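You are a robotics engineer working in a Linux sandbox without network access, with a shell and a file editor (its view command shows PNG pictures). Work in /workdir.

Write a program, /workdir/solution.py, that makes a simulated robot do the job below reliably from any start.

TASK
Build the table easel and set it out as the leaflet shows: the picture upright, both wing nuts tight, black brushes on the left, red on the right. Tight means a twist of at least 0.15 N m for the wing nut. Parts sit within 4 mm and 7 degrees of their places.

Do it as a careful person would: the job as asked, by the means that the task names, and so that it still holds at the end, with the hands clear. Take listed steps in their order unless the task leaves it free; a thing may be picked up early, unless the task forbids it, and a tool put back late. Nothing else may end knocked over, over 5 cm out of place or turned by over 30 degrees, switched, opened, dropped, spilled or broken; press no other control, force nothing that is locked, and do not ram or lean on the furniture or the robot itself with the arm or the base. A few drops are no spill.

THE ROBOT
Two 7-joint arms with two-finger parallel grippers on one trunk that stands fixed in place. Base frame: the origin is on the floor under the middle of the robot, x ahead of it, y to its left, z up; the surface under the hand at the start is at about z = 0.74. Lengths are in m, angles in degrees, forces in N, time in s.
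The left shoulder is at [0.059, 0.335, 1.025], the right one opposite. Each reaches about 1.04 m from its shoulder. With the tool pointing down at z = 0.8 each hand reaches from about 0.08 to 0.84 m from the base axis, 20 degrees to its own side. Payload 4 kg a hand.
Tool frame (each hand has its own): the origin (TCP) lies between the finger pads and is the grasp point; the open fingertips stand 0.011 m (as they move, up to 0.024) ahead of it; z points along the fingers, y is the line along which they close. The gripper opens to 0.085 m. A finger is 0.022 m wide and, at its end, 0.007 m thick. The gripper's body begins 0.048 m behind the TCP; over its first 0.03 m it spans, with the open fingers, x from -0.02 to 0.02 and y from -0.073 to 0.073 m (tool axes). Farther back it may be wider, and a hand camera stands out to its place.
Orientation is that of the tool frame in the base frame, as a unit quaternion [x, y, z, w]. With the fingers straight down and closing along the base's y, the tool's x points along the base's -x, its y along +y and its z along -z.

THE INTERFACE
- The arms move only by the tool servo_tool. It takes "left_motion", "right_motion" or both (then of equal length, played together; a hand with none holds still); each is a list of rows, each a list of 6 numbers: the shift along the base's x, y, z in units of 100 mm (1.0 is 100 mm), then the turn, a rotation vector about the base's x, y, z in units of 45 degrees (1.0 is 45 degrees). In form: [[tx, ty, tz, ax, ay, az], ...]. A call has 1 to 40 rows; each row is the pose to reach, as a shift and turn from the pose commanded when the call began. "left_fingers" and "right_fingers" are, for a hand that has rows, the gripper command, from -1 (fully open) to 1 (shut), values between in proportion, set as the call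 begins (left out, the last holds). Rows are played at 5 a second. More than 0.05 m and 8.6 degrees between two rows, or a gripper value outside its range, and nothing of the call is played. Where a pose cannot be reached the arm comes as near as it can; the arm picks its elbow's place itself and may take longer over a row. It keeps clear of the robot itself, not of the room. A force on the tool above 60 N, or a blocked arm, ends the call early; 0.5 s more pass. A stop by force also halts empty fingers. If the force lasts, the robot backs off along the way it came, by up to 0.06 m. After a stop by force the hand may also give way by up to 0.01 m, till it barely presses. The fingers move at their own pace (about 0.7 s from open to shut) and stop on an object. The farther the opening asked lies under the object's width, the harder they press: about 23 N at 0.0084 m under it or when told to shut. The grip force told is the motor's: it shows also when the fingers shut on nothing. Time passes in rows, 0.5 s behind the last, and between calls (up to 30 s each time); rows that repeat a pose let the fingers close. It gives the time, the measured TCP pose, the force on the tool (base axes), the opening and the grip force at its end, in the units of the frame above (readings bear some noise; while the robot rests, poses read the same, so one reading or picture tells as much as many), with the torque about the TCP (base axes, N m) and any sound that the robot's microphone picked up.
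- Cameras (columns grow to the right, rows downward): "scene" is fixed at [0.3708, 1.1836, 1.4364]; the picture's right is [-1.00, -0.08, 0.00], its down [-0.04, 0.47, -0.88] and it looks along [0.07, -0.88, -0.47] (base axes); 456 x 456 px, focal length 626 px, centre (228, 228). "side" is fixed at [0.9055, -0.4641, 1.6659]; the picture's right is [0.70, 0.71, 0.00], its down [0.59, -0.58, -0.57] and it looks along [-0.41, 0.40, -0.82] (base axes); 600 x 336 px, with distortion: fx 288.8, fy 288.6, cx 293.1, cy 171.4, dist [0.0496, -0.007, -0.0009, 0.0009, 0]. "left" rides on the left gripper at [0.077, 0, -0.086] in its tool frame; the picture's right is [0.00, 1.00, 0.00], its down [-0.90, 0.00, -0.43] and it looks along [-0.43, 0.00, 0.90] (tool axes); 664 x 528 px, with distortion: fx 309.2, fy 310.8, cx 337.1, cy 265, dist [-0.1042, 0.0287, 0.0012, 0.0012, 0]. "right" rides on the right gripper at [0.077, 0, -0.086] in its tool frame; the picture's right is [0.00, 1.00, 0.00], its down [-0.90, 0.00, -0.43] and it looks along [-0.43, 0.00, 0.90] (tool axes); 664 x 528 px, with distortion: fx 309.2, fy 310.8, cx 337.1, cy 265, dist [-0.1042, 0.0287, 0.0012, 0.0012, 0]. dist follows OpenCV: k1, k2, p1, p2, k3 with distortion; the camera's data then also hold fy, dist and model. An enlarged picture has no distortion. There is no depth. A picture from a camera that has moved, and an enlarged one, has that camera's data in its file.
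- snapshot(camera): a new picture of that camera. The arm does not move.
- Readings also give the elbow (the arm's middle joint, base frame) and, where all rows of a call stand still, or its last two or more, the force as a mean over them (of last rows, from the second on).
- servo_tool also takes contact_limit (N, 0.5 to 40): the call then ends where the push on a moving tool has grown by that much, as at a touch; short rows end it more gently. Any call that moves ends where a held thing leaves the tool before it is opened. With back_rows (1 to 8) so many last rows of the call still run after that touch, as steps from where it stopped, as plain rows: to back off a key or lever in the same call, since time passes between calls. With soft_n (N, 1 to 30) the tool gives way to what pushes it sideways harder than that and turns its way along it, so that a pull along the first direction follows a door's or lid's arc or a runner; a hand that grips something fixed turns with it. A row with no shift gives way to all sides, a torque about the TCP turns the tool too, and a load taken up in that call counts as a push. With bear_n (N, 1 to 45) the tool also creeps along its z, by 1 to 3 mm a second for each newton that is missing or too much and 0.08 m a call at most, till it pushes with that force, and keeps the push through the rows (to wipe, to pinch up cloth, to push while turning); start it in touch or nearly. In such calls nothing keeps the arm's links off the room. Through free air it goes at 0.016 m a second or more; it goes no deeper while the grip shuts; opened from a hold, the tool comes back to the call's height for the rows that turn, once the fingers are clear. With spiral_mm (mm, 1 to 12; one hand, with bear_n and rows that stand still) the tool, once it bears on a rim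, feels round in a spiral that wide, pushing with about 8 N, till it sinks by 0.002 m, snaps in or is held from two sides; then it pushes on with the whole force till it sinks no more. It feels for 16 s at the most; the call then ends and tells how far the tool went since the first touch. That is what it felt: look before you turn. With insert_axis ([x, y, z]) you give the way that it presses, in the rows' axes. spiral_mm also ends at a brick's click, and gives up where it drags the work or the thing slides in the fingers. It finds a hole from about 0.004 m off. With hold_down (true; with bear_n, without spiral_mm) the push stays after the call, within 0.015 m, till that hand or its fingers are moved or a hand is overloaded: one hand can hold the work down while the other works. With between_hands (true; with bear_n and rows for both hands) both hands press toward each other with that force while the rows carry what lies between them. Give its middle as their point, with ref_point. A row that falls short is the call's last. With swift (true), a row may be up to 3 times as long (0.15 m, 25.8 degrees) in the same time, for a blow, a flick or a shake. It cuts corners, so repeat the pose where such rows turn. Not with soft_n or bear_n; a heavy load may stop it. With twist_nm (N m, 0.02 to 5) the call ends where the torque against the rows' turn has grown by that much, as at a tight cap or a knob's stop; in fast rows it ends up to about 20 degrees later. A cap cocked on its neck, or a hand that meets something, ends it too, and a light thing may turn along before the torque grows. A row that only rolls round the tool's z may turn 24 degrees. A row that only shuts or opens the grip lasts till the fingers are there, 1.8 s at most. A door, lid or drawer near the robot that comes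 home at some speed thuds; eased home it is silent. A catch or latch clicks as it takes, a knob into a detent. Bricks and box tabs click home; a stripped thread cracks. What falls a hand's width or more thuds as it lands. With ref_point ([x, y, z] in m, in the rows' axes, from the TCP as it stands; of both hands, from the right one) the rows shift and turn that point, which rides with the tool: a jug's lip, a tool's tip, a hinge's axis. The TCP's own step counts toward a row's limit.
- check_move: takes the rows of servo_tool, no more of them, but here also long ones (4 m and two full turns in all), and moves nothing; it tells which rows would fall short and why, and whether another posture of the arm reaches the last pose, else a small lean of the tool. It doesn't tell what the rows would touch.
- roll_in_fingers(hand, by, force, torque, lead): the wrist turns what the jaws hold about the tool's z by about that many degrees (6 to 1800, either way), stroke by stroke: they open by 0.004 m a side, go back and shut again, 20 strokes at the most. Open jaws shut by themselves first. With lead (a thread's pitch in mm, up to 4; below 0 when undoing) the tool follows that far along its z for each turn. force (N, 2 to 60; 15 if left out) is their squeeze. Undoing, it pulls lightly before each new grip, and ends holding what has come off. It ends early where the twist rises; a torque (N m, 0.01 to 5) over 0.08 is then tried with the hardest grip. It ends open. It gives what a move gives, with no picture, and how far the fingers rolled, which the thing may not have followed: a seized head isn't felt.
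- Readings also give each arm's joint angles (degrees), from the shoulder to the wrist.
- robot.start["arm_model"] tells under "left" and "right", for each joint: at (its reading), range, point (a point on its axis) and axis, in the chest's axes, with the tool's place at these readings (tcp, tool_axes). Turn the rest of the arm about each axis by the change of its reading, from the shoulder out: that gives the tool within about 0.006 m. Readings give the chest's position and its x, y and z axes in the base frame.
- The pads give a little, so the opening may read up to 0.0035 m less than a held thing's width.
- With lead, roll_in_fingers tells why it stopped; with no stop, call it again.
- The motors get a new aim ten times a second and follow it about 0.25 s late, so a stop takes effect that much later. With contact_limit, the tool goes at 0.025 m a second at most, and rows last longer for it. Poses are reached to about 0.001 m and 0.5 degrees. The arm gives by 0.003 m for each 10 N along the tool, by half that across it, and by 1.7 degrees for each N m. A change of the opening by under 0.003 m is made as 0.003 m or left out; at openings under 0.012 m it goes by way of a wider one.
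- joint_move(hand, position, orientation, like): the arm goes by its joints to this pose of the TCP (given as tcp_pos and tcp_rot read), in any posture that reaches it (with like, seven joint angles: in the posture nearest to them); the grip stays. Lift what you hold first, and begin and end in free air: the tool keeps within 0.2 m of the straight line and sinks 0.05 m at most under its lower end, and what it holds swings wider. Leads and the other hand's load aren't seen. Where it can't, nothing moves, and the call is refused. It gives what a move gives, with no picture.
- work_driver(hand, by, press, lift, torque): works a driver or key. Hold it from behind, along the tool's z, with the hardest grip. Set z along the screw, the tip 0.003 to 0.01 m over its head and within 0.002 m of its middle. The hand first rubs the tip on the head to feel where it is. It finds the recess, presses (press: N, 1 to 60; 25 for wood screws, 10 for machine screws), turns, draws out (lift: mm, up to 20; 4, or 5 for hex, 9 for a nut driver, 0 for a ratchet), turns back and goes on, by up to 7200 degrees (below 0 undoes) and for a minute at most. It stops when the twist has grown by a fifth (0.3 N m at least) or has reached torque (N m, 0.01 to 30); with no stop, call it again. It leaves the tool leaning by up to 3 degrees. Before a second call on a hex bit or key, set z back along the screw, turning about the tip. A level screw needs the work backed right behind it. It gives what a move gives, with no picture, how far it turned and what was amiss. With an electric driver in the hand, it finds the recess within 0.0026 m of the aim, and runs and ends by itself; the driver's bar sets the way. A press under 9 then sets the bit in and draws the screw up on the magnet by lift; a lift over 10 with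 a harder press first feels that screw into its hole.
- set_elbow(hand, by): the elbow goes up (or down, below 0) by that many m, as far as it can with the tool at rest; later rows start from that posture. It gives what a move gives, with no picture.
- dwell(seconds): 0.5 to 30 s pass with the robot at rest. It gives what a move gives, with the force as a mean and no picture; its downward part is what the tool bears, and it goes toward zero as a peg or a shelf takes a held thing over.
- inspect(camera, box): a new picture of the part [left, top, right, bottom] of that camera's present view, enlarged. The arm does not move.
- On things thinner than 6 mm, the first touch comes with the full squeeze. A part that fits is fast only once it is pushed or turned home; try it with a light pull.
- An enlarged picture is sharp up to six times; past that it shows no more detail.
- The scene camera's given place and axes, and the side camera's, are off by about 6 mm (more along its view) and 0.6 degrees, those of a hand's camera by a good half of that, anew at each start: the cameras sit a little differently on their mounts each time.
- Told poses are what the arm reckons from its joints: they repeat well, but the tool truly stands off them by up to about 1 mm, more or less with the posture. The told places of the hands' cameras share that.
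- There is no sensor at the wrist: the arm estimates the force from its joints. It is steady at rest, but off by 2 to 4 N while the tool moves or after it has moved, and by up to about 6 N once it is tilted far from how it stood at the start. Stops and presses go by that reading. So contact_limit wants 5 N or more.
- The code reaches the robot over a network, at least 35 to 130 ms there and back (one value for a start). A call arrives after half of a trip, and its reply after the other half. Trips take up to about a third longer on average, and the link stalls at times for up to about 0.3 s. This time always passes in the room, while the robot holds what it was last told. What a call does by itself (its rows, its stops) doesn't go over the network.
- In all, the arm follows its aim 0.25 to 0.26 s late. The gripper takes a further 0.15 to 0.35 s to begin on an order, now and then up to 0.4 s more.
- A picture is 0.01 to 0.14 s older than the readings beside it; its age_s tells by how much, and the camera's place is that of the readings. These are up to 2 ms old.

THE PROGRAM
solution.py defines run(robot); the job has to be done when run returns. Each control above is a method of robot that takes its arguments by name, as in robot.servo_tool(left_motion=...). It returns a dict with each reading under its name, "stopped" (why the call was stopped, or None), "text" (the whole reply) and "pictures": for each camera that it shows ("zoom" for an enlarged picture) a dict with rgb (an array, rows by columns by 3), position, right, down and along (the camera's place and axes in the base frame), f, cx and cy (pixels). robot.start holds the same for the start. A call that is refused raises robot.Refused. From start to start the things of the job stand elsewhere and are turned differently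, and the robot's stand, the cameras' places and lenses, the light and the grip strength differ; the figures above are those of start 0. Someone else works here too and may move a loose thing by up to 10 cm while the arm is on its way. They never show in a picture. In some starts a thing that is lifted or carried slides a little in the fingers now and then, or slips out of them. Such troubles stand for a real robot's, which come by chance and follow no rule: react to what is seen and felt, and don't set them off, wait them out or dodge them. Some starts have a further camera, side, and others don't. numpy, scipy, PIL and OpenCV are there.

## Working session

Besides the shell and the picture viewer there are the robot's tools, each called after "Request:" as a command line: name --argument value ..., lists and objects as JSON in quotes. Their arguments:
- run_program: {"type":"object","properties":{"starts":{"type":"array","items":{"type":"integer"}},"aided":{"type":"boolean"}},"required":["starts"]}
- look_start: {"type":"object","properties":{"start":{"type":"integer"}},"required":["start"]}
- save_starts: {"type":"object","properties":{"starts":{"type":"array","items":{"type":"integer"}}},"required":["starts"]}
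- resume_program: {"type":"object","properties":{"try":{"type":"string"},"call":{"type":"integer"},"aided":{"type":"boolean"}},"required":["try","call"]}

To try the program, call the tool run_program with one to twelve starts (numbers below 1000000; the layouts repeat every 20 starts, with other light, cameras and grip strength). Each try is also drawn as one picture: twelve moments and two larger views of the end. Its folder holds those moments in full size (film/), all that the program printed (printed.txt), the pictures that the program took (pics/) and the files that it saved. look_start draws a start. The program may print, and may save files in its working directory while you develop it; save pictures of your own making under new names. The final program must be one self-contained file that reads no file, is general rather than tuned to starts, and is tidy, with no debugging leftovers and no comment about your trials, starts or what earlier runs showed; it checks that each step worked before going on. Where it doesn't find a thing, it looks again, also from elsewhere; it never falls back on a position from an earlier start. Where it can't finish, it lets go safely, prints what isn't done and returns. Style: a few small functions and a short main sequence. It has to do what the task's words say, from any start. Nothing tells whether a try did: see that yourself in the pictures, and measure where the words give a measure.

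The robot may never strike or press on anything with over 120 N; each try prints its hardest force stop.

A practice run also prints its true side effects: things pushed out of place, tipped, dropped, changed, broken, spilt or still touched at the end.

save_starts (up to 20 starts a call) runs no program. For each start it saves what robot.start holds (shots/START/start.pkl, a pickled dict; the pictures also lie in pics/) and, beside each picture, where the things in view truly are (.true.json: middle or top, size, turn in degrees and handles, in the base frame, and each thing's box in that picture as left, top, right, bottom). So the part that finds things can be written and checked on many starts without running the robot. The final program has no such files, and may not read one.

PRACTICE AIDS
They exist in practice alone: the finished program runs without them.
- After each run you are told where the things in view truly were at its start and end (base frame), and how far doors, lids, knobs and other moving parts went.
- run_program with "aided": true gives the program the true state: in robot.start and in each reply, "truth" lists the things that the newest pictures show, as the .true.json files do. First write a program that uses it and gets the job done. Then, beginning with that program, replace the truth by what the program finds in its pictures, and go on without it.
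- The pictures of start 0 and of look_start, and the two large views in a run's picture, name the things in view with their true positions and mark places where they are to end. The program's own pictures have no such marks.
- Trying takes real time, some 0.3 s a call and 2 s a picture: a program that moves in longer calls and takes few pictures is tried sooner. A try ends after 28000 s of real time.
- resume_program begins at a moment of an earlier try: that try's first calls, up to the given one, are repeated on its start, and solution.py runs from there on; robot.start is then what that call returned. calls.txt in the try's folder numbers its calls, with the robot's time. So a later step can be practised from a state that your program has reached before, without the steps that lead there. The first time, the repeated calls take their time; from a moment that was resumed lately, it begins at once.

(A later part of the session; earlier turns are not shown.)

```bash
cd /workdir; cat dev/e_hand.py
```

```text
# ----------------------------------------------------------------------------------------------
# The hands and what stands around them
# ----------------------------------------------------------------------------------------------
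ROOM = 0.018        # the least gap to things on a way through the air
SLIDE = 0.015       # and that much more under a load, which may slide in the fingers
LOOK_LEANS = (10, 25, -10, 40)      # how the wrist may lean toward the shoulder for a look, the best first


class Trouble(Exception):
    """A step did not work."""


class Lost(Trouble):
    """A part is not where it was thought to be."""

    def __init__(self, part):
        super().__init__(f'the {part.kind} is not where it was')
        self.part = part


class Missing(Trouble):
    """A part is nowhere to be seen."""


class Part:
    def __init__(self, kind, pose):
        self.kind, self.pose, self.shape = kind, pose, SHAPES[kind]
        self.seat = None        # once it is built in, its place in the base's frame
        self.fast = False       # whether it has been checked there
        self.lay = pose         # where it was last at rest
        self.colour = None
        self.failed = []        # grips that did not work on it

    @property
    def middle(self):
        corners = corners_of(self.shape.boxes)
        return carry(self.pose, (corners.min(axis=0) + corners.max(axis=0)) / 2)

    @property
    def boxes(self):
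        return self.pose @ self.shape.boxes


class Bench:
    """All that is known of the table."""

    def __init__(self, robot):
        self.parts, self.lost = [], []
        self.finds = []                     # the kinds and places of what searches have turned up
        self.strays = np.zeros((0, 6))      # points in the scans, with their colours, that no part accounts for
        self.gaps = np.zeros(0)             # how near to each of them a part has been
        self.clutter = NO_BOXES
        self.table = Shape().solid((0, -1000, 640), (1300, 1000, 740)).boxes
        self.hands = {side: Hand(robot, side, self) for side in SIDES}

    def add(self, part):
        self.parts.append(part)
        self.note(self.strays, self.gaps)

    def all(self, kind):
        return [part for part in self.parts if part.kind == kind]

    @property
    def base(self):
        return self.all('base')[0]

    def seated(self, seat):
        return next((part for part in self.parts if np.array_equal(part.seat, seat)), None)

    @property
    def built(self):
        """The base, the uprights on it, and then the other parts that are in their seats."""
        seated = [part for part in self.parts if part.seat is not None]
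        return [self.base] + sorted(seated, key=lambda part: part.kind != 'upright')

    def screens(self, *but):
        """The boxes of the parts that are at rest, which may hide things from a camera."""
        but += tuple(hand.load for hand in self.hands.values())
        return np.concatenate([NO_BOXES] + [part.boxes for part in self.parts if part not in but])

    def things(self, *but):
        return np.concatenate([self.screens(*but), self.table, self.clutter])

    def obstacles(self, hand):
        return np.concatenate([self.things(), hand.other.boxes()])

    def floor(self, points, *but):
        """The height of whatever would bear a thing laid down at each of the points."""
        heights = np.full(len(points), TABLE)
        for box in self.screens(*but):
            top = box[2, 3] + np.abs(box[2, :3]).max()
            if top < TABLE + 0.065:
                heights[(distance_to([box], np.c_[points[:, :2], np.full(len(points), box[2, 3])]) < MM) & (heights < top)] = top
        return heights

    def distances(self, points):
        """How far each point lies from the nearest part, the trays' bare floors aside."""
        return distance_to([box for part in self.parts for box in part.boxes[part.kind in PACKED:]], points[:, :3])

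    def note(self, points, gaps=np.inf):
        """Keeps the points that no part accounts for, and makes columns to keep clear of where they crowd."""
        gaps = np.minimum(gaps, self.distances(points))
        self.strays, self.gaps, points = points[gaps > 0.005], gaps[gaps > 0.005], points[gaps > 0.025]
        if self.parts:
            points = points[distance_to([self.base.boxes[0] @ np.diag([1, 1, 30, 1])], points[:, :3]) > 0.01]
        voxels, counts = np.unique(np.floor((points[:, :3] - TABLE * Z) / 0.015), axis=0, return_counts=True)
        heights = {(x, y): z for x, y, z in voxels[counts > 30] if z > 0}
        self.clutter = np.array([at(15 * x + 7.5, 15 * y + 7.5, TABLE / MM) @ np.diag([0.0075, 0.0075, 0.015 * (z + 1), 1])
                                 for (x, y), z in heights.items()]).reshape(-1, 4, 4)

    def tops(self, *but):
        """Points on the things that are tall enough to be in a forearm's way."""
        corners = corners_of(self.things(*but))
        return np.unique(np.round(corners[corners[:, 2] > TABLE + 0.15] / 0.03), axis=0) * 0.03


class Hand:
    """One arm with its gripper and camera. pose is where the tool is meant to be, felt where it reads."""

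    def __init__(self, robot, side, bench):
        self.robot, self.side, self.bench = robot, side, bench
        self.chain = Chain(robot.start, side)
        self.mount, self.bias = np.zeros(6), np.eye(4)
        self.lens = View(robot.start['pictures'][side], self.mount)
        self.load = None                        # the part in the fingers
        self.hold = self.taken = None           # its pose in the tool's frame: now, and as it was taken
        self.width = 0.0                        # the opening as it was taken
        self.misses = 0                         # how often it has failed to put its load in
        self.read(robot.start)
        self.pose = self.felt

    @property
    def other(self):
        return self.bench.hands['left' if self.side == 'right' else 'right']

    @property
    def felt(self):
        return self.told @ self.bias

    def boxes(self):
        """The gripper in the base frame."""
        return self.felt @ gripper_boxes(round(self.opening, 3))

    def read(self, reply):
        self.told = shift(*reply[self.side + '_tcp_pos'])
        self.told[:3, :3] = Rotation.from_quat(reply[self.side + '_tcp_rot']).as_matrix()
        self.joints = np.array(reply[self.side + '_joint angles'], float)
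        self.force = np.array(reply[self.side + '_ft_force'], float)
        self.torque = np.array(reply[self.side + '_ft_torque'], float)
        self.opening = reply[self.side + '_opening']
        if self.load:
            self.load.pose = self.felt @ self.hold
            if self.opening < self.width - 3.5 * MM or 'left the tool' in (reply['stopped'] or ''):
                part, self.load, self.pose = self.load, None, self.felt
                raise Lost(part)

    def pick_up(self, part, hold):
        self.load, self.hold, self.taken, self.width, self.misses = part, hold, hold, self.opening, 0

    @property
    def grip(self):
        """The grip that the hand has on its load."""
        return types.SimpleNamespace(pose=inv(self.hold), width=self.width, open=self.width + 9 * MM, blind=False)

    def let_go(self):
        self.load = None
        self.fingers(self.width + 9 * MM)

    def back_off(self, distance):
        """Draws the fingers back along themselves."""
        start = self.felt if apart(self.pose, self.felt)[0] > 3 * MM else self.pose
        self.follow(line(start, start @ shift(z=-0.015), 0.005) + line(start @ shift(z=-0.015), start @ shift(z=-distance), 0.015))
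        self.pose = self.felt

    def follow(self, poses, **options):
        """Plays one row for each pose. Gives the reason if it was stopped."""
        for first in range(0, len(poses), 40):
            some = poses[first:first + 40]
            rows = [[*(place_of(pose) - place_of(self.pose)) * 10, *turn_of(pose @ inv(self.pose)) / 45] for pose in some]
            try:
                reply = self.robot.servo_tool(**{self.side + '_motion': np.round(rows, 6).tolist()}, **options)
            except self.robot.Refused as refusal:
                raise Trouble(str(refusal)) from refusal
            self.read(reply)
            astray = reply['stopped'] or 'bear_n' in options or 'soft_n' in options
            self.pose = self.felt if astray else some[-1]
            if reply['stopped']:
                return reply['stopped']
        return None

    def go(self, *poses, step=0.025, **options):
        return self.follow(path_through([self.pose, *poses], step)[1:] + [poses[-1]], **options)

    def aim(self, pose):
        """Goes to a pose nearby, and then makes up for what the arm is off by."""
        for _ in range(3):
            self.go(pose, step=0.004)
            if apart(self.felt, pose)[0] < 0.6 * MM:
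                break
            self.settle()

    def creep(self, pose, way, step, limit):
        """Goes along the way to the pose, unless it is held up twice on end by limit N. Gives the way that is left."""
        left, stalls = (place_of(pose) - place_of(self.felt)) @ way, 0
        for _ in range(12):
            stop = self.go(moved(pose, -max(left - 1.5 * MM, 0) * way), pose, step=step, contact_limit=limit)
            before, left = left, (place_of(pose) - place_of(self.felt)) @ way
            stalls = stalls + 1 if left > before - 1.2 * MM else 0
            trace('  creep', left * 1000, stop and 'stop', self.force)
            if not stop or left < 1.2 * MM or stalls > 1:
                break
        return left

    def fingers(self, opening):
        command = float(np.clip(1 - 2 * opening / FULL_OPENING, -1, 1))
        self.follow([self.pose], **{self.side + '_fingers': command})

    def look(self, points=None):
        """A new picture from this hand's camera, enlarged about the points if they fill little of it."""
        box = None
        if points is not None:
            self.lens.told = self.felt @ CAMERA
            pixels = self.lens.project(points)
            middle, half = (pixels.max(axis=0) + pixels.min(axis=0)) / 2, np.ptp(pixels, axis=0) / 2 + 12
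            half = np.array(self.lens.size) / 2 * max(0.2, *(2 * half / self.lens.size))
            if half[0] < 0.4 * self.lens.size[0]:
                middle = np.clip(middle, half, self.lens.size - half)
                box = [int(value) for value in (*middle - half, *middle + half)]
        if box:
            picture = self.robot.inspect(camera=self.side, box=box)['pictures']['zoom']
        else:
            picture = self.robot.snapshot(camera=self.side)['pictures'][self.side]
        view = View(picture, self.mount)
        self.bias = inv(self.told) @ view.told @ inv(CAMERA)
        self.settle()
        view.screens = np.concatenate([self.boxes()[:11], self.other.boxes()])
        if self.load:
            self.load.pose = self.felt @ self.hold
        return view

    def look_past_load(self, points=None):
        """Like look, for fitting other things than the load."""
        view = self.look(points)
        if self.load:
            view.screens = np.concatenate([view.screens, self.load.boxes])
        return view

    def settle(self):
        """With the tool in free air, brings the pose that it is meant to have nearer to the one that it has."""
        distance, angle = apart(self.pose, self.felt)
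        self.pose = self.felt if distance > 2 * MM or angle > 0.8 else line(self.pose, self.felt, distance / 3.5 + 1e-9)[0]

    def travel(self, goal, then=(), short=False):
        """Takes the tool to the goal by a clear way, in a posture that lets it go on through the poses in then.

        With short it stays in free air, before the last straight piece."""
        for ahead in (None, 0.42, 0.55):
            if ahead:
                self.rise_to(ahead, 0.25 * SIDES[self.side], 1.12)
            route = self.best_route(goal, then)
            if route:
                return self.drive(*route[:2], route[2][:1] if short else route[2])
        raise Trouble('there is no clear way for the arm')

    def drive(self, leave, posture, arrive):
        """Servoes through some poses, swings to the posture if there is one, and servoes through the others."""
        if posture is None:
            stop = self.follow(leave + arrive + arrive[-1:])
        else:
            stop = self.follow(leave) or self.swing(posture) or self.go(arrive[0]) or self.follow(arrive[1:] + arrive[-1:])
        if stop or apart(self.felt, arrive[-1])[0] > max(6 * MM, self.gap_finder()(self.felt) * 2):
            self.pose = self.felt
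            trace('short', arrive[-1], self.felt, self.joints, posture)
            raise Trouble(stop or 'the arm fell short')
        self.settle()

    def best_route(self, goal, then=()):
        """The first route that is about as good as can be, else the best of them, else None."""
        self.mind_surroundings()
        wanted = self.chain.postures_for([goal, *then], self.joints)
        if not wanted:
            raise Trouble('the arm cannot reach there')
        best = np.inf, None
        for cost, route in itertools.islice(self.routes(goal, then, wanted), 60):
            best = min(best, (cost, route), key=lambda option: option[0])
            if best[0] < wanted[0][0] + 0.6:
                break
        return best[1]

    def routes(self, goal, then, wanted):
        """Clear routes to the goal with their costs, the shortest first."""
        chain, gap = self.chain, self.gap_finder(SLIDE)
        limit = max(BEARABLE, chain.strain(self.joints[None])[0] + 1)
        onward = path_through([goal, *then], 0.1, 20)
        outs = [(out, *chain.track(self.joints, line(self.pose, out, 0.03), limit)) for out in self.ways_out(self.pose)]
        pairs = itertools.product([out[:2] for out in outs if np.isfinite(out[2][0])], self.ways_out(goal))
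        for (out, start), back in sorted(pairs, key=lambda pair: length_of([self.pose, pair[0][0], pair[1], goal])):
            leave = [] if out is self.pose else line(self.pose, out, 0.02) + [out]
            arrive = [back] if back is goal else [back] + line(back, goal, 0.02)
            if all(gap(pose) > ROOM for pose in line(out, back, 0.015, 4)):
                end, strain = chain.track(start, line(out, back, 0.04) + arrive, limit)
                cost = 0.02 * strain[0] + chain.track(end, onward)[1][0]
                yield cost, (leave + line(out, back, 0.04), None, arrive)
            for cost, posture in wanted:
                end, strain = chain.track(posture, line(goal, back, 0.03))
                postures = np.linspace(start[0], end[0], int(np.abs(end - start).max() / 2) + 2)
                if max(strain[0], *chain.strain(postures)) < limit and all(gap(pose) > ROOM for pose in chain.forward(postures)[0]):
                    yield cost + 0.02 * strain[0] + 0.3, (leave, end[0], arrive)

    def mind_surroundings(self):
        self.chain.avoid = np.concatenate([self.other.chain.column, self.other.chain.limbs(self.other.joints)[0]])
        self.chain.tops = self.bench.tops()

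    def gap_finder(self, slid=0.0):
        """A function that tells how near to things the gripper and its load, if it slid down, come with the tool at a pose."""
        gripper, obstacles = gripper_boxes(round(self.opening, 3)), self.bench.obstacles(self)
        load = self.hold @ self.load.shape.boxes if self.load else NO_BOXES
        return lambda pose: clearance(np.concatenate([pose @ gripper, pose @ load, moved(pose, -slid * Z) @ load]), obstacles, ROOM + MM)

    def ways_out(self, pose):
        """Poses in free air that the tool gets to in a straight line without coming nearer to anything."""
        gap, air = self.gap_finder(), self.gap_finder(SLIDE)
        least, found = min(gap(pose) - 1.5 * MM, 0.011), [pose] * bool(air(pose) > ROOM)
        for way in unit([Z, Z - X, Z - 0.2 * X, Z - pose[:3, 2], -pose[:3, 2], Z + 0.3 * Y, Z - 0.3 * Y]):
            for step in range(1, 27):
                out = moved(pose, 0.01 * step * way)
                if gap(out) < least:
                    break
                if step in (4, 8, 15, 26) and air(out) > ROOM and all(apart(out, other)[0] > 0.035 for other in found):
                    found.append(out)
        return found

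    def swing(self, posture):
        """Moves the joints straight to the posture, a piece at a time."""
        for step in np.linspace(self.joints, posture, int(np.abs(posture - self.joints).max() / 50) + 2)[1:]:
            pose = self.chain.forward(step)[0][0]
            try:
                reply = self.robot.joint_move(hand=self.side, position=place_of(pose).tolist(), like=step.tolist(),
                                              orientation=Rotation.from_matrix(pose[:3, :3]).as_quat().tolist())
            except self.robot.Refused as refusal:
                trace('refused', refusal, self.joints, step)
                return str(refusal)
            self.read(reply)
            self.pose = self.felt
            if reply['stopped']:
                return reply['stopped']
        return None

    def travel_to_easiest(self, goals, flaw=lambda goal: 0):
        """Goes to one of the goals; the earlier ones in the list are the better."""
        self.mind_surroundings()
        gap = self.gap_finder(SLIDE)
        goals = [goal for goal in goals if gap(goal) > ROOM]
        costs = [self.chain.effort([goal], self.joints) + 0.03 * rank + 3 * flaw(goal) for rank, goal in enumerate(goals)]
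        for rank in np.argsort(costs)[:min(5, np.isfinite(costs).sum())]:
            route = self.best_route(goals[rank])
            if route:
                return self.drive(*route)
        raise Trouble('there is no room for the hand')

    @property
    def yaw(self):
        return yaw_of(self.pose @ ry(180))

    def go_and_look(self, target, distance, yaws=None, leans=LOOK_LEANS, points=None, unlike=None):
        """A view of the target from about that distance, the wrist leant toward the shoulder, unlike another view."""
        yaws = self.yaw + np.array([0, 35, -35, 80, -80, 180]) if yaws is None else yaws
        axis = unit(np.cross(Z, self.chain.points[1] - target))
        eye = place_of(CAMERA) + distance * unit((-0.26, 0, 0.97))
        goals = [shift(*target) @ turn(axis * lean) @ pointing(yaw, 0) @ shift(*-eye) for lean in leans for yaw in yaws]
        things = self.bench.screens()
        eyes = [place_of(goal @ CAMERA) for goal in goals]
        self.travel_to_easiest([goal for goal, eye in zip(goals, eyes)
                                if not (unlike and np.linalg.norm(eye - place_of(unlike.pose)) < 0.35 * distance)],
                               lambda goal: hidden(place_of(goal @ CAMERA), around(shift(*target + 0.015 * Z), 0.012), things).mean())
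        return self.look_past_load(points)

    def scan(self):
        """Three views, each a small step from the first."""
        camera, views = self.pose @ CAMERA, [self.look()]
        for step in (shift(x=0.04), shift(y=0.04)):
            self.travel(camera @ step @ inv(CAMERA))
            views.append(self.look())
        return views

    def rise_to(self, x, y, z):
        """Goes to that place, pointing down."""
        self.travel_to_easiest([shift(x, y, z) @ pointing(self.yaw + more, 0) for more in (0, 25, -25, 60, -60)])

    def park(self):
        """Takes the hand out of the other's way."""
        place = np.array([0.38, 0.45 * SIDES[self.side], 1.1])
        if np.linalg.norm(place_of(self.pose) - place) > 0.03:
            self.rise_to(*place)
```

```bash
cd /workdir; cat dev/f_survey.py dev/h_seeing.py
```

```text
# ----------------------------------------------------------------------------------------------
# Finding things
# ----------------------------------------------------------------------------------------------
SURE = 0.64         # the least support with which a part counts as seen
PLAIN = 0.75        # and with which there is no need to look further
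CELL = 0.002
CELLS = np.stack(np.meshgrid(np.arange(0.1, 1.05, CELL), np.arange(-0.8, 0.8, CELL), [0.0], indexing='ij'), -1)[:, :, 0]


def top_view(view, height):
    """The view's colours at the cells of a level plane, the table's grey as 1, and which cells it shows."""
    points = CELLS + height * Z
    pixels = view.project(points)
    colours = view.sample(view.rgb, pixels).astype(np.float32) + 4
    shown = view.inside(pixels) & ~hidden_cells(view, height, view.screens)
    return colours / view.grey, shown


def hidden_cells(view, height, boxes):
    """The cells of a level plane that the boxes hide from the view."""
    eye, mask = place_of(view.pose), np.zeros(CELLS.shape[:2], np.uint8)
    for corners in corners_of(boxes).reshape(-1, 8, 3):
        if height < corners[:, 2].max() and corners[:, 2].min() < eye[2]:
            cast = eye + (corners - eye) * (eye[2] - height) / np.clip(eye[2] - corners[:, 2:], 0.005, eye[2] - height)
            cv2.fillConvexPoly(mask, cv2.convexHull(np.round((cast - CELLS[0, 0])[:, 1::-1] / CELL).astype(np.int32)), 1)
    return mask > 0


def is_wood(colours):
    return colours[..., 0] > 1.28 * colours[..., 2]


def is_felt(colours):
    return (colours[..., 1] > 1.05 * colours[..., 0]) & (colours[..., 1] > 0.95 * colours[..., 2]) & (colours[..., 0] < 0.6)


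def vote(views, height, test):
    """For each cell, the share of the views that show it which find the test true."""
    tops = [top_view(view, height) for view in views]
    return sum(shown & test(colours) for colours, shown in tops) / np.maximum(1, sum(shown for _, shown in tops))


def rectangles(votes, size, band, yaws, count):
    """Where rectangles lie that have the votes in a band inside their outline and none outside, the best first."""
    offsets = np.stack(np.meshgrid(*[np.arange(-110, 111) * CELL] * 2, [0.0], indexing='ij'), -1)[:, :, 0]
    scores = []
    for yaw in yaws:
        over = (np.abs(carry(rz(-yaw), offsets))[..., :2] - np.array(size) / 2).max(axis=2)
        inner, border = (over < 0) & (over > -band), (over >= 0) & (over < 0.014)
        kernel = inner / inner.sum() - border / border.sum()
        scores.append(cv2.filter2D(np.float32(votes), -1, kernel, borderType=cv2.BORDER_CONSTANT))
    best, turns, found = np.max(scores, axis=0), np.argmax(scores, axis=0), []
    while len(found) < count and best.max() > 0.02:
        cell = np.unravel_index(best.argmax(), best.shape)
        found.append(shift(*CELLS[cell] + TABLE * Z) @ rz(yaws[turns[cell]]))
        trace('  rectangle', found[-1], best.max())
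        best[np.linalg.norm(CELLS - CELLS[cell], axis=2) < max(0.025, 0.4 * max(size))] = 0
    return found


def locate(views, shape, guess, reach, turning, screens=NO_BOXES):
    """A shape that lies flat within reach mm and turning degrees of the guess: its pose and the views' support."""
    step = max(1.0, reach / 8)
    pose, _ = search(views, shape, guess, grid((reach, step), (reach, step), None, None, None, (turning, step * 0.6)), step, screens)
    return refine(views, shape, pose, (step * 2, step * 2, 0.3, 0.05, 0.05, step), (step + 1, 2, 1, 0.7), screens)


def find_base(bench, views):
    """The base is the wooden rectangle that has its edges."""
    guesses = rectangles(vote(views, 0.76, is_wood), (0.2, 0.3), 0.1, range(-40, 41, 2), 3)
    changes = grid((21, 3), (21, 3), None, None, None, (4, 2))
    fits = [search([view], SHAPES['base'], guess, changes, 3) for guess in guesses for view in views]
    if not fits:
        raise Trouble('the base was not found')
    trace('bases', np.array([fit[1] for fit in fits]))
    bench.parts.append(Part('base', max(fits, key=lambda fit: fit[1])[0]))


def calibrate(hand):
    """Finds how the hand's camera sits on its mount, from its fingers and from views of the base all round."""
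    base, views, places = hand.bench.base, [], []
    first, way = hand.yaw, np.sign(hand.joints[6])
    for yaw, distance, leans in ((140, 0.32, (10, 25, -5)), (80, 0.26, (30, 15, 0)), (20, 0.3, (15, 30, 0))):
        views.append(hand.go_and_look(carry(base.pose, (0, 0, 0.03)), distance, first + way * (yaw + np.array([0, 25])), leans))
        pose, _ = search(views[-1:], base.shape, base.pose, grid((22, 2), (22, 2), (8, 8), None, None, (3, 1.5)), 2)
        places.append(place_of(refine(views[-1:], base.shape, pose, (4, 4, 8, 0.3, 0.3, 2), (4, 3, 2, 1))[0]))
    terms = np.concatenate([np.c_[np.eye(3)[:, :2], -view.pose[:3, :3]] for view in views])
    solution = np.linalg.lstsq(terms, np.concatenate(places - base.pose[2, 3] * Z), rcond=None)[0]
    hand.mount[:3] += solution[2:] / MM
    guess = shift(*solution[:2], base.pose[2, 3]) @ rz(yaw_of(pose))
    base.pose, support = refine(views, base.shape, guess, (3, 3, 0.3, 0.02, 0.02, 2), (3, 2, 1.5, 1, 0.7),
                                fingers=pad_shape(hand.opening))
    trace('calibrate', hand.side, hand.mount, base.pose, support)
    if support < 0.5:
        raise Trouble('the base does not look as it should')
    return views


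def find_tray(bench, hand, kind, middle, views):
    """The tray on that hand's side of the base, and the parts packed in it."""
    beside = (CELLS[..., 1] - bench.base.pose[1, 3]) * SIDES[hand.side] > 0.2
    full = Shape().include(SHAPES[kind], np.eye(4))
    for name, place in PACKED[kind]:
        full.include(SHAPES[name], place)
    for guess in rectangles(vote(views, 0.748, is_felt) * beside, (0.26, 0.22), 0.02, range(-40, 41, 2), 2):
        view = hand.go_and_look(place_of(guess), 0.42)
        guesses = candidates([view], full, guess @ at(-middle), grid((78, 3), (15, 3), None, None, None, (4, 2)), 2.5, count=5)
        pose, support = max((locate([view], full, pose, 6, 2) for pose, _ in guesses), key=lambda fit: fit[1])
        trace(kind, pose, support)
        if support > 0.5:
            bench.parts += [Part(kind, pose)] + [Part(name, pose @ place) for name, place in PACKED[kind]]
            return view
    raise Trouble(f'the {kind} was not found')


def points_of(scans):
    """The points that the scans show on and above the table."""
    points = np.concatenate([stereo(views[0], *others) for views in scans for others in (views[1:], views[:0:-1])])
    return points[((points[:, :3] > (0.14, -0.8, TABLE - 0.012)) & (points[:, :3] < (1.05, 0.8, 1.05))).all(axis=1)]


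def chroma_match(kind, colours):
    """From 0 to 1, how well each colour suits the kind of part."""
    if kind not in CHROMAS:
        return np.ones(len(colours))
    return np.exp(-0.5 * ((-np.diff(np.log(colours)) - CHROMAS[kind]) ** 2).sum(axis=1) / 0.13 ** 2)


def leads(bench, kind, points, near, count):
    """Places where points of the part's colour make a patch of about its size, with nothing tall on it."""
    def tally(weights):
        cells = [np.append(values, values[-1] + CELL) - CELL / 2 for values in (CELLS[:, 0, 0], CELLS[0, :, 1])]
        return np.histogram2d(points[:, 0], points[:, 1], cells, weights=weights)[0]
    low = points[:, 2] < TABLE + 0.075
    weights = low * np.clip(bench.distances(points) / 0.012 - 0.25, 0, 1) ** 2 * (0.06 + chroma_match(kind, points[:, 3:]))
    votes = np.minimum(cv2.GaussianBlur(tally(weights), (0, 0), 1.5), 1)
    votes /= 1 + 3 * cv2.blur(tally(~low * 1.0), (35, 35)) + (np.linalg.norm((CELLS - near)[..., :2], axis=2) / 0.5) ** 2
    width, length = FOOTPRINTS[kind]
    return rectangles(votes, np.array([width + 8, length + 8]) * MM, 0.02, range(0, 180, 6 if length > 100 else 45), count)


def bedded(bench, frame, length):
    """The frame raised and sloped so that a thing of that length along its y lies on whatever is there."""
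    steps = np.linspace(-0.5, 0.5, 30) * length * MM
    heights = bench.floor(carry(frame, np.outer(steps, Y))) - frame[2, 3]
    slopes = (heights[15:, None] - heights[:15]) / (steps[15:, None] - steps[:15])
    middles = heights[:15] - slopes * steps[:15]
    return frame @ shift(z=middles.max()) @ rx(np.degrees(np.arctan(slopes.flat[middles.argmax()])))


def recognise(bench, kind, lead, views):
    """The pose in which the part, lying in any way about the lead, suits the views best, and their support."""
    shape, screens, length = SHAPES[kind], bench.screens(), FOOTPRINTS[kind][1]
    if length > 100:
        frames = [bedded(bench, lead, length) @ rz(yaw) for yaw in (0, 180)]
        changes, blur = grid((14, 2), (34, 2), None, None, None, (8, 2)), 2.0
    else:
        floors = np.unique(np.round(bench.floor(around(lead, 0.012)), 3))
        frames = [moved(lead, (floor - TABLE) * Z) @ rz(yaw) for floor in floors for yaw in range(0, 360, 15)]
        changes, blur = grid((13.5, 1.5), (13.5, 1.5)), 1.3
    guesses = [(*search(views[:1], shape, frame @ rest, inv(rest) @ changes @ rest, blur, screens), index)
               for index, rest in enumerate(RESTS[kind]) for frame in frames]
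    guesses = [guess for index in range(len(RESTS[kind]))
               for guess in sorted(guesses, key=lambda guess: -guess[1] * (guess[2] == index))[:3]]
    spread = np.repeat((3, min(10, 400 / length)), 3)
    fits = [(*refine(views, shape, pose, spread, (4, 3, 2, 1.5, 1, 0.7), screens), index) for pose, _, index in guesses]
    fits = sorted(fits, key=lambda fit: 0.01 * fit[2] - fit[1])[:3]
    return max(((pose, credit(bench, kind, pose, views) - 0.02 * bool(index)) for pose, _, index in fits), key=lambda fit: fit[1])


def credit(bench, kind, pose, views):
    """The support for a part at the pose, each view by itself, less where it has the wrong colour or has misled before."""
    shape, screens, supports, colours = SHAPES[kind], bench.screens(), [], []
    for view in views:
        pixels = view.project(carry(pose, view.contour(shape, pose, screens)[0]))
        if len(pixels) > 24:
            inner = view.sample(view.rgb, 0.85 * pixels + 0.15 * pixels.mean(axis=0))
            colours.append(chroma_match(kind, (inner + 4.0) / view.grey).mean())
            supports.append(refine([view], shape, pose, np.repeat((1, 100 / FOOTPRINTS[kind][1]), 3), (1.5, 1, 0.7), screens)[1])
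    trace('recognise', kind, pose, np.array(supports), np.array(colours), clearance(pose @ shape.boxes, np.concatenate([screens, bench.table])) * 1000)
    if not supports or clearance(pose @ shape.boxes, np.concatenate([screens, bench.table])) < -4 * MM:
        return 0.0
    misled = sum(other == kind and np.linalg.norm(place - place_of(pose)) < 0.02 for other, place in bench.finds)
    return np.mean(supports) - CHANCE.get(kind, 0) - 0.1 * (max(colours) < 0.08) - 0.03 * min(misled, 3)


def nearest_hand(bench, place):
    hand = bench.hands['left' if place[1] > 0 else 'right']
    hand.other.park()
    hand.fingers(FULL_OPENING)
    return hand


def examine(bench, kind, lead):
    """Looks closely at a lead from two sides. Gives the pose that suits the part best there, and its support."""
    hand, radius = nearest_hand(bench, place_of(lead)), FOOTPRINTS[kind][1] * MM / 2 + 0.02
    views = [hand.go_and_look(place_of(lead), 0.27 + radius / 2, points=around(lead, radius))]
    views.append(hand.go_and_look(place_of(lead), 0.27 + radius / 2, points=around(lead, radius), unlike=views[0]))
    return recognise(bench, kind, lead, views)


def find(bench, kind, near, points=None, scans=13):
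    """Finds a part that the bench does not know of: among the points, else in new scans ever farther from near."""
    places = [np.array([x, y, TABLE]) for x in (0.35, 0.55, 0.75) for y in (-0.5, -0.2, 0.1, 0.4)]
    places = [near] + sorted(places, key=lambda place: np.linalg.norm(place - near))
    tried, best = [], (None, SURE)
    for place in [None] * (points is not None) + places[:scans]:
        with contextlib.suppress(Trouble):
            if place is not None:
                hand = nearest_hand(bench, place)
                hand.go_and_look(place, 0.4)
                points = points_of([hand.scan()])
            for lead in leads(bench, kind, points, near, 4):
                if best[1] < PLAIN and sum(apart(lead, other)[0] < 0.015 for other in tried) < 2:
                    tried.append(lead)
                    best = max(best, examine(bench, kind, lead), key=lambda fit: fit[1])
        if best[0] is not None:
            bench.finds.append((kind, place_of(best[0])))
            return best[0]
    raise Missing(f'the {kind} was not found')


def survey(bench, aside):
    """Finds all the parts, and whatever else stands about, with the hands that far out to the sides."""
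    scans, bench.parts = [], []
    for side, hand in bench.hands.items():
        hand.other.park()
        hand.mount[:] = 0
        for ahead, tilt in ((0.35, 0), (0.57, 12)):
            hand.travel_to_easiest([shift(ahead, aside * SIDES[side], 1.15) @ pointing(yaw, tilt) for yaw in (0, -15, 15)])
            scans.append(hand.scan())
    bench.note(points_of(scans))
    views = [views[0] for views in scans]
    find_base(bench, views)
    for side, kind, middle in (('left', 'wood tray', -35), ('right', 'small tray', -23)):
        bench.hands[side].other.park()
        views += calibrate(bench.hands[side])
        views.append(find_tray(bench, bench.hands[side], kind, middle, views))
        check_packed(bench, kind, views[-1])
    bench.note(points_of(scans))
    for kind in sorted(2 * LOOSE, reverse=True):
        with contextlib.suppress(Missing):
            bench.add(Part(kind, find(bench, kind, place_of(bench.all('small tray')[0].pose), bench.strays, scans=0)))


def find_kit(bench):
    """Surveys the table, and again from other places if that fails."""
    for aside in (0.24, 0.14, 0.34):
        try:
            return survey(bench, aside)
        except Trouble as trouble:
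            trace('SURVEY', trouble)
            failure = trouble
    raise failure


def check_packed(bench, kind, view):
    """Keeps those of a tray's parts that the view shows in their places."""
    for part in bench.parts[-len(PACKED[kind]):]:
        pose, support = refine([view], part.shape, part.pose, (2, 2, 0.4, 0.4, 0.4, 1.5), screens=bench.screens(part))
        trace('packed', part.kind, inv(part.pose) @ pose, support)
        if part.kind == 'brush':
            colour = np.median(view.sample(view.rgb, view.project(carry(part.pose, np.outer(np.arange(50, 105, 5) * MM, Z)))), axis=0)
            part.colour = 'red' if colour[0] > 1.4 * colour[1] + 10 else 'black'
            trace(part.colour, colour)
        if support < 0.3:
            bench.parts.remove(part)


# ----------------------------------------------------------------------------------------------
# Keeping track of the parts by eye
# ----------------------------------------------------------------------------------------------
def shape_of(parts, frame, radius=np.inf):
    """The parts as one shape about the frame, with their edges near it."""
    shape = Shape()
    for part in parts:
        shape.include(part.shape, inv(frame) @ part.pose)
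    return shape.within(radius)


def see_group(bench, views, parts, frame, spread, changes=None, radius=np.inf):
    """Corrects the poses of parts that are one body, from their edges near the frame. Gives the views' support."""
    shape, screens = shape_of(parts, frame, radius), bench.screens(*parts)
    if changes is None:
        pose, support = refine(views, shape, frame, spread, screens=screens)
    else:
        pose, support = relocate(views, shape, frame, spread, changes, screens)
    trace('  group', parts[0].kind, len(parts), radius, inv(frame) @ pose, support)
    for part in parts if support > 0.3 else ():
        part.pose = pose @ inv(frame) @ part.pose
    return support


def see_lying(bench, part, view):
    """Corrects the pose of a part that lies about where it was last seen. Gives the view's support."""
    turning = min(15, 600 / FOOTPRINTS[part.kind][1])
    return see_group(bench, [view], [part], shift(*part.middle), (2, 2, 1, 0.4, 0.4, turning / 2),
                     grid((7, 1), (7, 1), None, None, None, (turning, turning / 3)))


def see_held(hand):
    """Looks at the load and corrects how it sits in the fingers. Tells whether it has slid."""
    corners = corners_of(hand.load.boxes)
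    view = hand.look(np.r_[corners, corners - 0.02 * Z, around(hand.felt, 0.015)])
    pads, screens = hand.felt @ at(z=12), hand.bench.screens()
    shape, spread = Shape().include(hand.load.shape, at(z=-12) @ hand.taken), (1.2, 0.3, 1.2, 0.3, 1, 0.3)
    down = -pads[2, :3] * (1, 0, 1)
    slides = np.array([at(*down * way) @ ry(angle) for way in range(-8, 36) for angle in range(-12, 13, 2)])
    pose, support = relocate([view], shape, pads, spread, slides, screens)
    if support < 0.65:
        pose, support = relocate([view], shape, pose, spread, grid((14, 2), None, (14, 2), None, (45, 2.5)), screens)
    trace('held', hand.load.kind, inv(pads) @ pose, support)
    hand.hold = inv(hand.felt) @ pose @ at(z=-12) @ hand.taken
    hand.load.pose = hand.felt @ hand.hold
    distance, angle = apart(pads, pose)
    if distance > 4 * MM or angle > 4:
        trace('SLID')
        hand.taken = hand.hold
    return hand.taken is hand.hold


def see_easel(bench, *views):
    """Corrects the pose of the base and of the uprights, which lean in their sockets. Gives the views' support."""
    base = bench.base
    level = shift(*base.pose[:2, 3], (base.pose[2, 3] + TABLE) / 2) @ rz(yaw_of(base.pose)) @ inv(base.pose)
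    for part in bench.built:
        part.pose = level @ part.pose
    support = see_group(bench, views, bench.built, base.pose, (2, 2, 1, 0.4, 0.4, 0.7))
    for reach, enough in ((6, 0.7), (24, 0.45)):
        if support < enough:
            support = see_group(bench, views, bench.built, base.pose, (2, 2, 1, 0.4, 0.4, 0.7),
                                grid((reach, reach / 8), (reach, reach / 8), None, None, None, (reach / 3, reach / 12)))
    rack = [part for part in bench.built[1:] if support > 0.3 and (part.kind == 'upright' or is_on_uprights(part.seat))]
    if any(part.kind == 'head rail' for part in rack):
        see_group(bench, views, rack, base.pose @ FOOT, (0.4, 0.4, 0.3, 0.4, 0.6, 0.6),
                  grid(None, None, None, (1.2, 0.3), (1.8, 0.3), (2, 1)))
        return support
    rests = [inv(seat_of(bench, part.seat)) @ part.pose for part in rack[2:]]
    for part in rack[:2]:
        socket = base.pose @ part.seat
        lean = turn(np.degrees(np.cross(Z, carry(inv(socket) @ part.pose, 0.2 * Z) / 0.2)))
        guess = socket @ lean @ rz(yaw_of(inv(socket) @ part.pose))
        pose, seen = relocate(views, part.shape, guess, (0.4, 0.4, 0.3, 0.6, 0.6, 0.5),
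                              grid(None, None, None, (1.8, 0.3), (1.8, 0.3)), bench.screens(part))
        part.pose = pose if seen > 0.58 else guess
        trace('  upright', inv(socket) @ pose, seen)
    for part, rest in zip(rack[2:], rests):
        part.pose = seat_of(bench, part.seat) @ rest
    return support


def upright_at(bench, seat):
    return min(bench.all('upright'), key=lambda part: abs(part.seat[1, 3] - seat[1, 3]))


def see_stud(bench, view, seat):
    """Corrects the pose of the upright under the seat from the tip of its screw, which has play in the head rail."""
    upright = upright_at(bench, seat)
    shape, tip = stud_shape(24), upright.pose @ STUD
    guess = search([view], shape, tip, grid((3, 0.25), (3, 0.25)), 0.3)[0]
    pose, support = refine([view], shape, guess, (1, 1, 0.1, 0, 0, 0), (0.6, 0.4, 0.3))
    trace('  stud', inv(tip) @ pose, support)
    if support > 0.5:
        upright.pose = pose @ inv(STUD)


def is_on_uprights(seat):
    local = carry(inv(FOOT), place_of(seat))
    return abs(local[0]) < 0.02 and local[2] > 0.03


def seat_of(bench, seat):
    """Where a seat of the base's frame is now. Those on the uprights lean with the nearest one, or with both."""
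    uprights = [part for part in bench.all('upright') if part.seat is not None and part.seat[1, 3] * seat[1, 3] > -1e-4]
    if not is_on_uprights(seat):
        return bench.base.pose @ seat
    tops = [carry(part.pose, 0.2 * Z) for part in sorted(uprights, key=lambda part: part.seat[1, 3])]
    up = unit(sum(part.pose[:3, 2] for part in uprights))
    ahead = unit(np.cross(tops[1] - tops[0] if len(tops) == 2 else bench.base.pose[:3, 1], up))
    rack = shift(*np.mean([place_of(part.pose) for part in uprights], axis=0))
    rack[:3, :3] = np.c_[ahead, np.cross(up, ahead), up]
    return rack @ shift(y=-np.mean([part.seat[1, 3] for part in uprights])) @ inv(FOOT) @ seat


def view_of(bench, part, unlike=None):
    """A close view of where the part is thought to be."""
    hand, corners = nearest_hand(bench, part.middle), corners_of(part.boxes)
    leans = (45, 30, 55, 10) if part.kind == 'picture' and part.seat is not None else LOOK_LEANS
    return hand.go_and_look(part.middle, 0.27 + np.ptp(corners, axis=0).max() / 2, leans=leans, unlike=unlike,
                            points=np.r_[corners, around(shift(*part.middle), 0.07)])


def is_near(pose, other):
    distance, angle = apart(pose, other)
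    return distance < 2.6 * MM and angle < 4


def plainly_sits(bench, part, view):
    """Tells whether one view leaves no doubt that the part is in its seat."""
    see_easel(bench, view)
    pose, support = refine([view], part.shape, part.pose, np.full(6, 1.5), screens=bench.screens(part))
    trace('seated', part.kind, inv(part.pose) @ pose, support)
    return support > 0.78 and is_near(pose, part.pose)


def is_at_seat(bench, part):
    """Looks from two sides whether the part is at its seat. One that stands askew and can be lifted counts as loose again."""
    views = [view_of(bench, part)]
    views.append(view_of(bench, part, views[0]))
    see_easel(bench, *views)
    changes = {'nut': grid(None, None, (6, 2), None, None, (90, 7.5)), 'picture': grid((4, 2), (12, 2))}
    pose, support = relocate(views, part.shape, part.pose, np.full(6, 1.5),
                             changes.get(part.kind, grid((10, 2), (10, 2), (6, 3))), bench.screens(part))
    trace('seated2', part.kind, inv(part.pose) @ pose, support)
    if support > SURE and part.kind in ('picture', 'palette', 'pot') and not is_near(pose, part.pose):
        part.pose, part.lay, part.seat = pose, pose, None
    elif support > SURE and part.kind == 'nut':
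        part.pose = pose
    return support > SURE


def look_across(hand):
    """Has a free hand look at the uprights, which the other's load may hide from its own camera."""
    with contextlib.suppress(Trouble):
        hand.fingers(FULL_OPENING)
        see_easel(hand.bench, hand.go_and_look(carry(hand.bench.base.pose @ FOOT, 0.17 * Z), 0.33, leans=(45, 55, 30, 65)))
    hand.park()


def find_easel(hand):
    """Looks at the whole easel, and searches for it if it has been moved."""
    bench, base = hand.bench, hand.bench.base
    view = hand.go_and_look(carry(base.pose, (0, 0, 0.05)), 0.42)
    if see_easel(bench, view) < 0.5:
        guess = search([view], base.shape, base.pose, grid((110, 4), (110, 4), None, None, None, (30, 3)), 4)[0]
        change = locate([view], base.shape, guess, 6, 3)[0] @ inv(base.pose)
        for part in bench.built:
            part.pose = change @ part.pose
        if see_easel(bench, view) < 0.4:
            raise Trouble('the easel is not to be seen')
```

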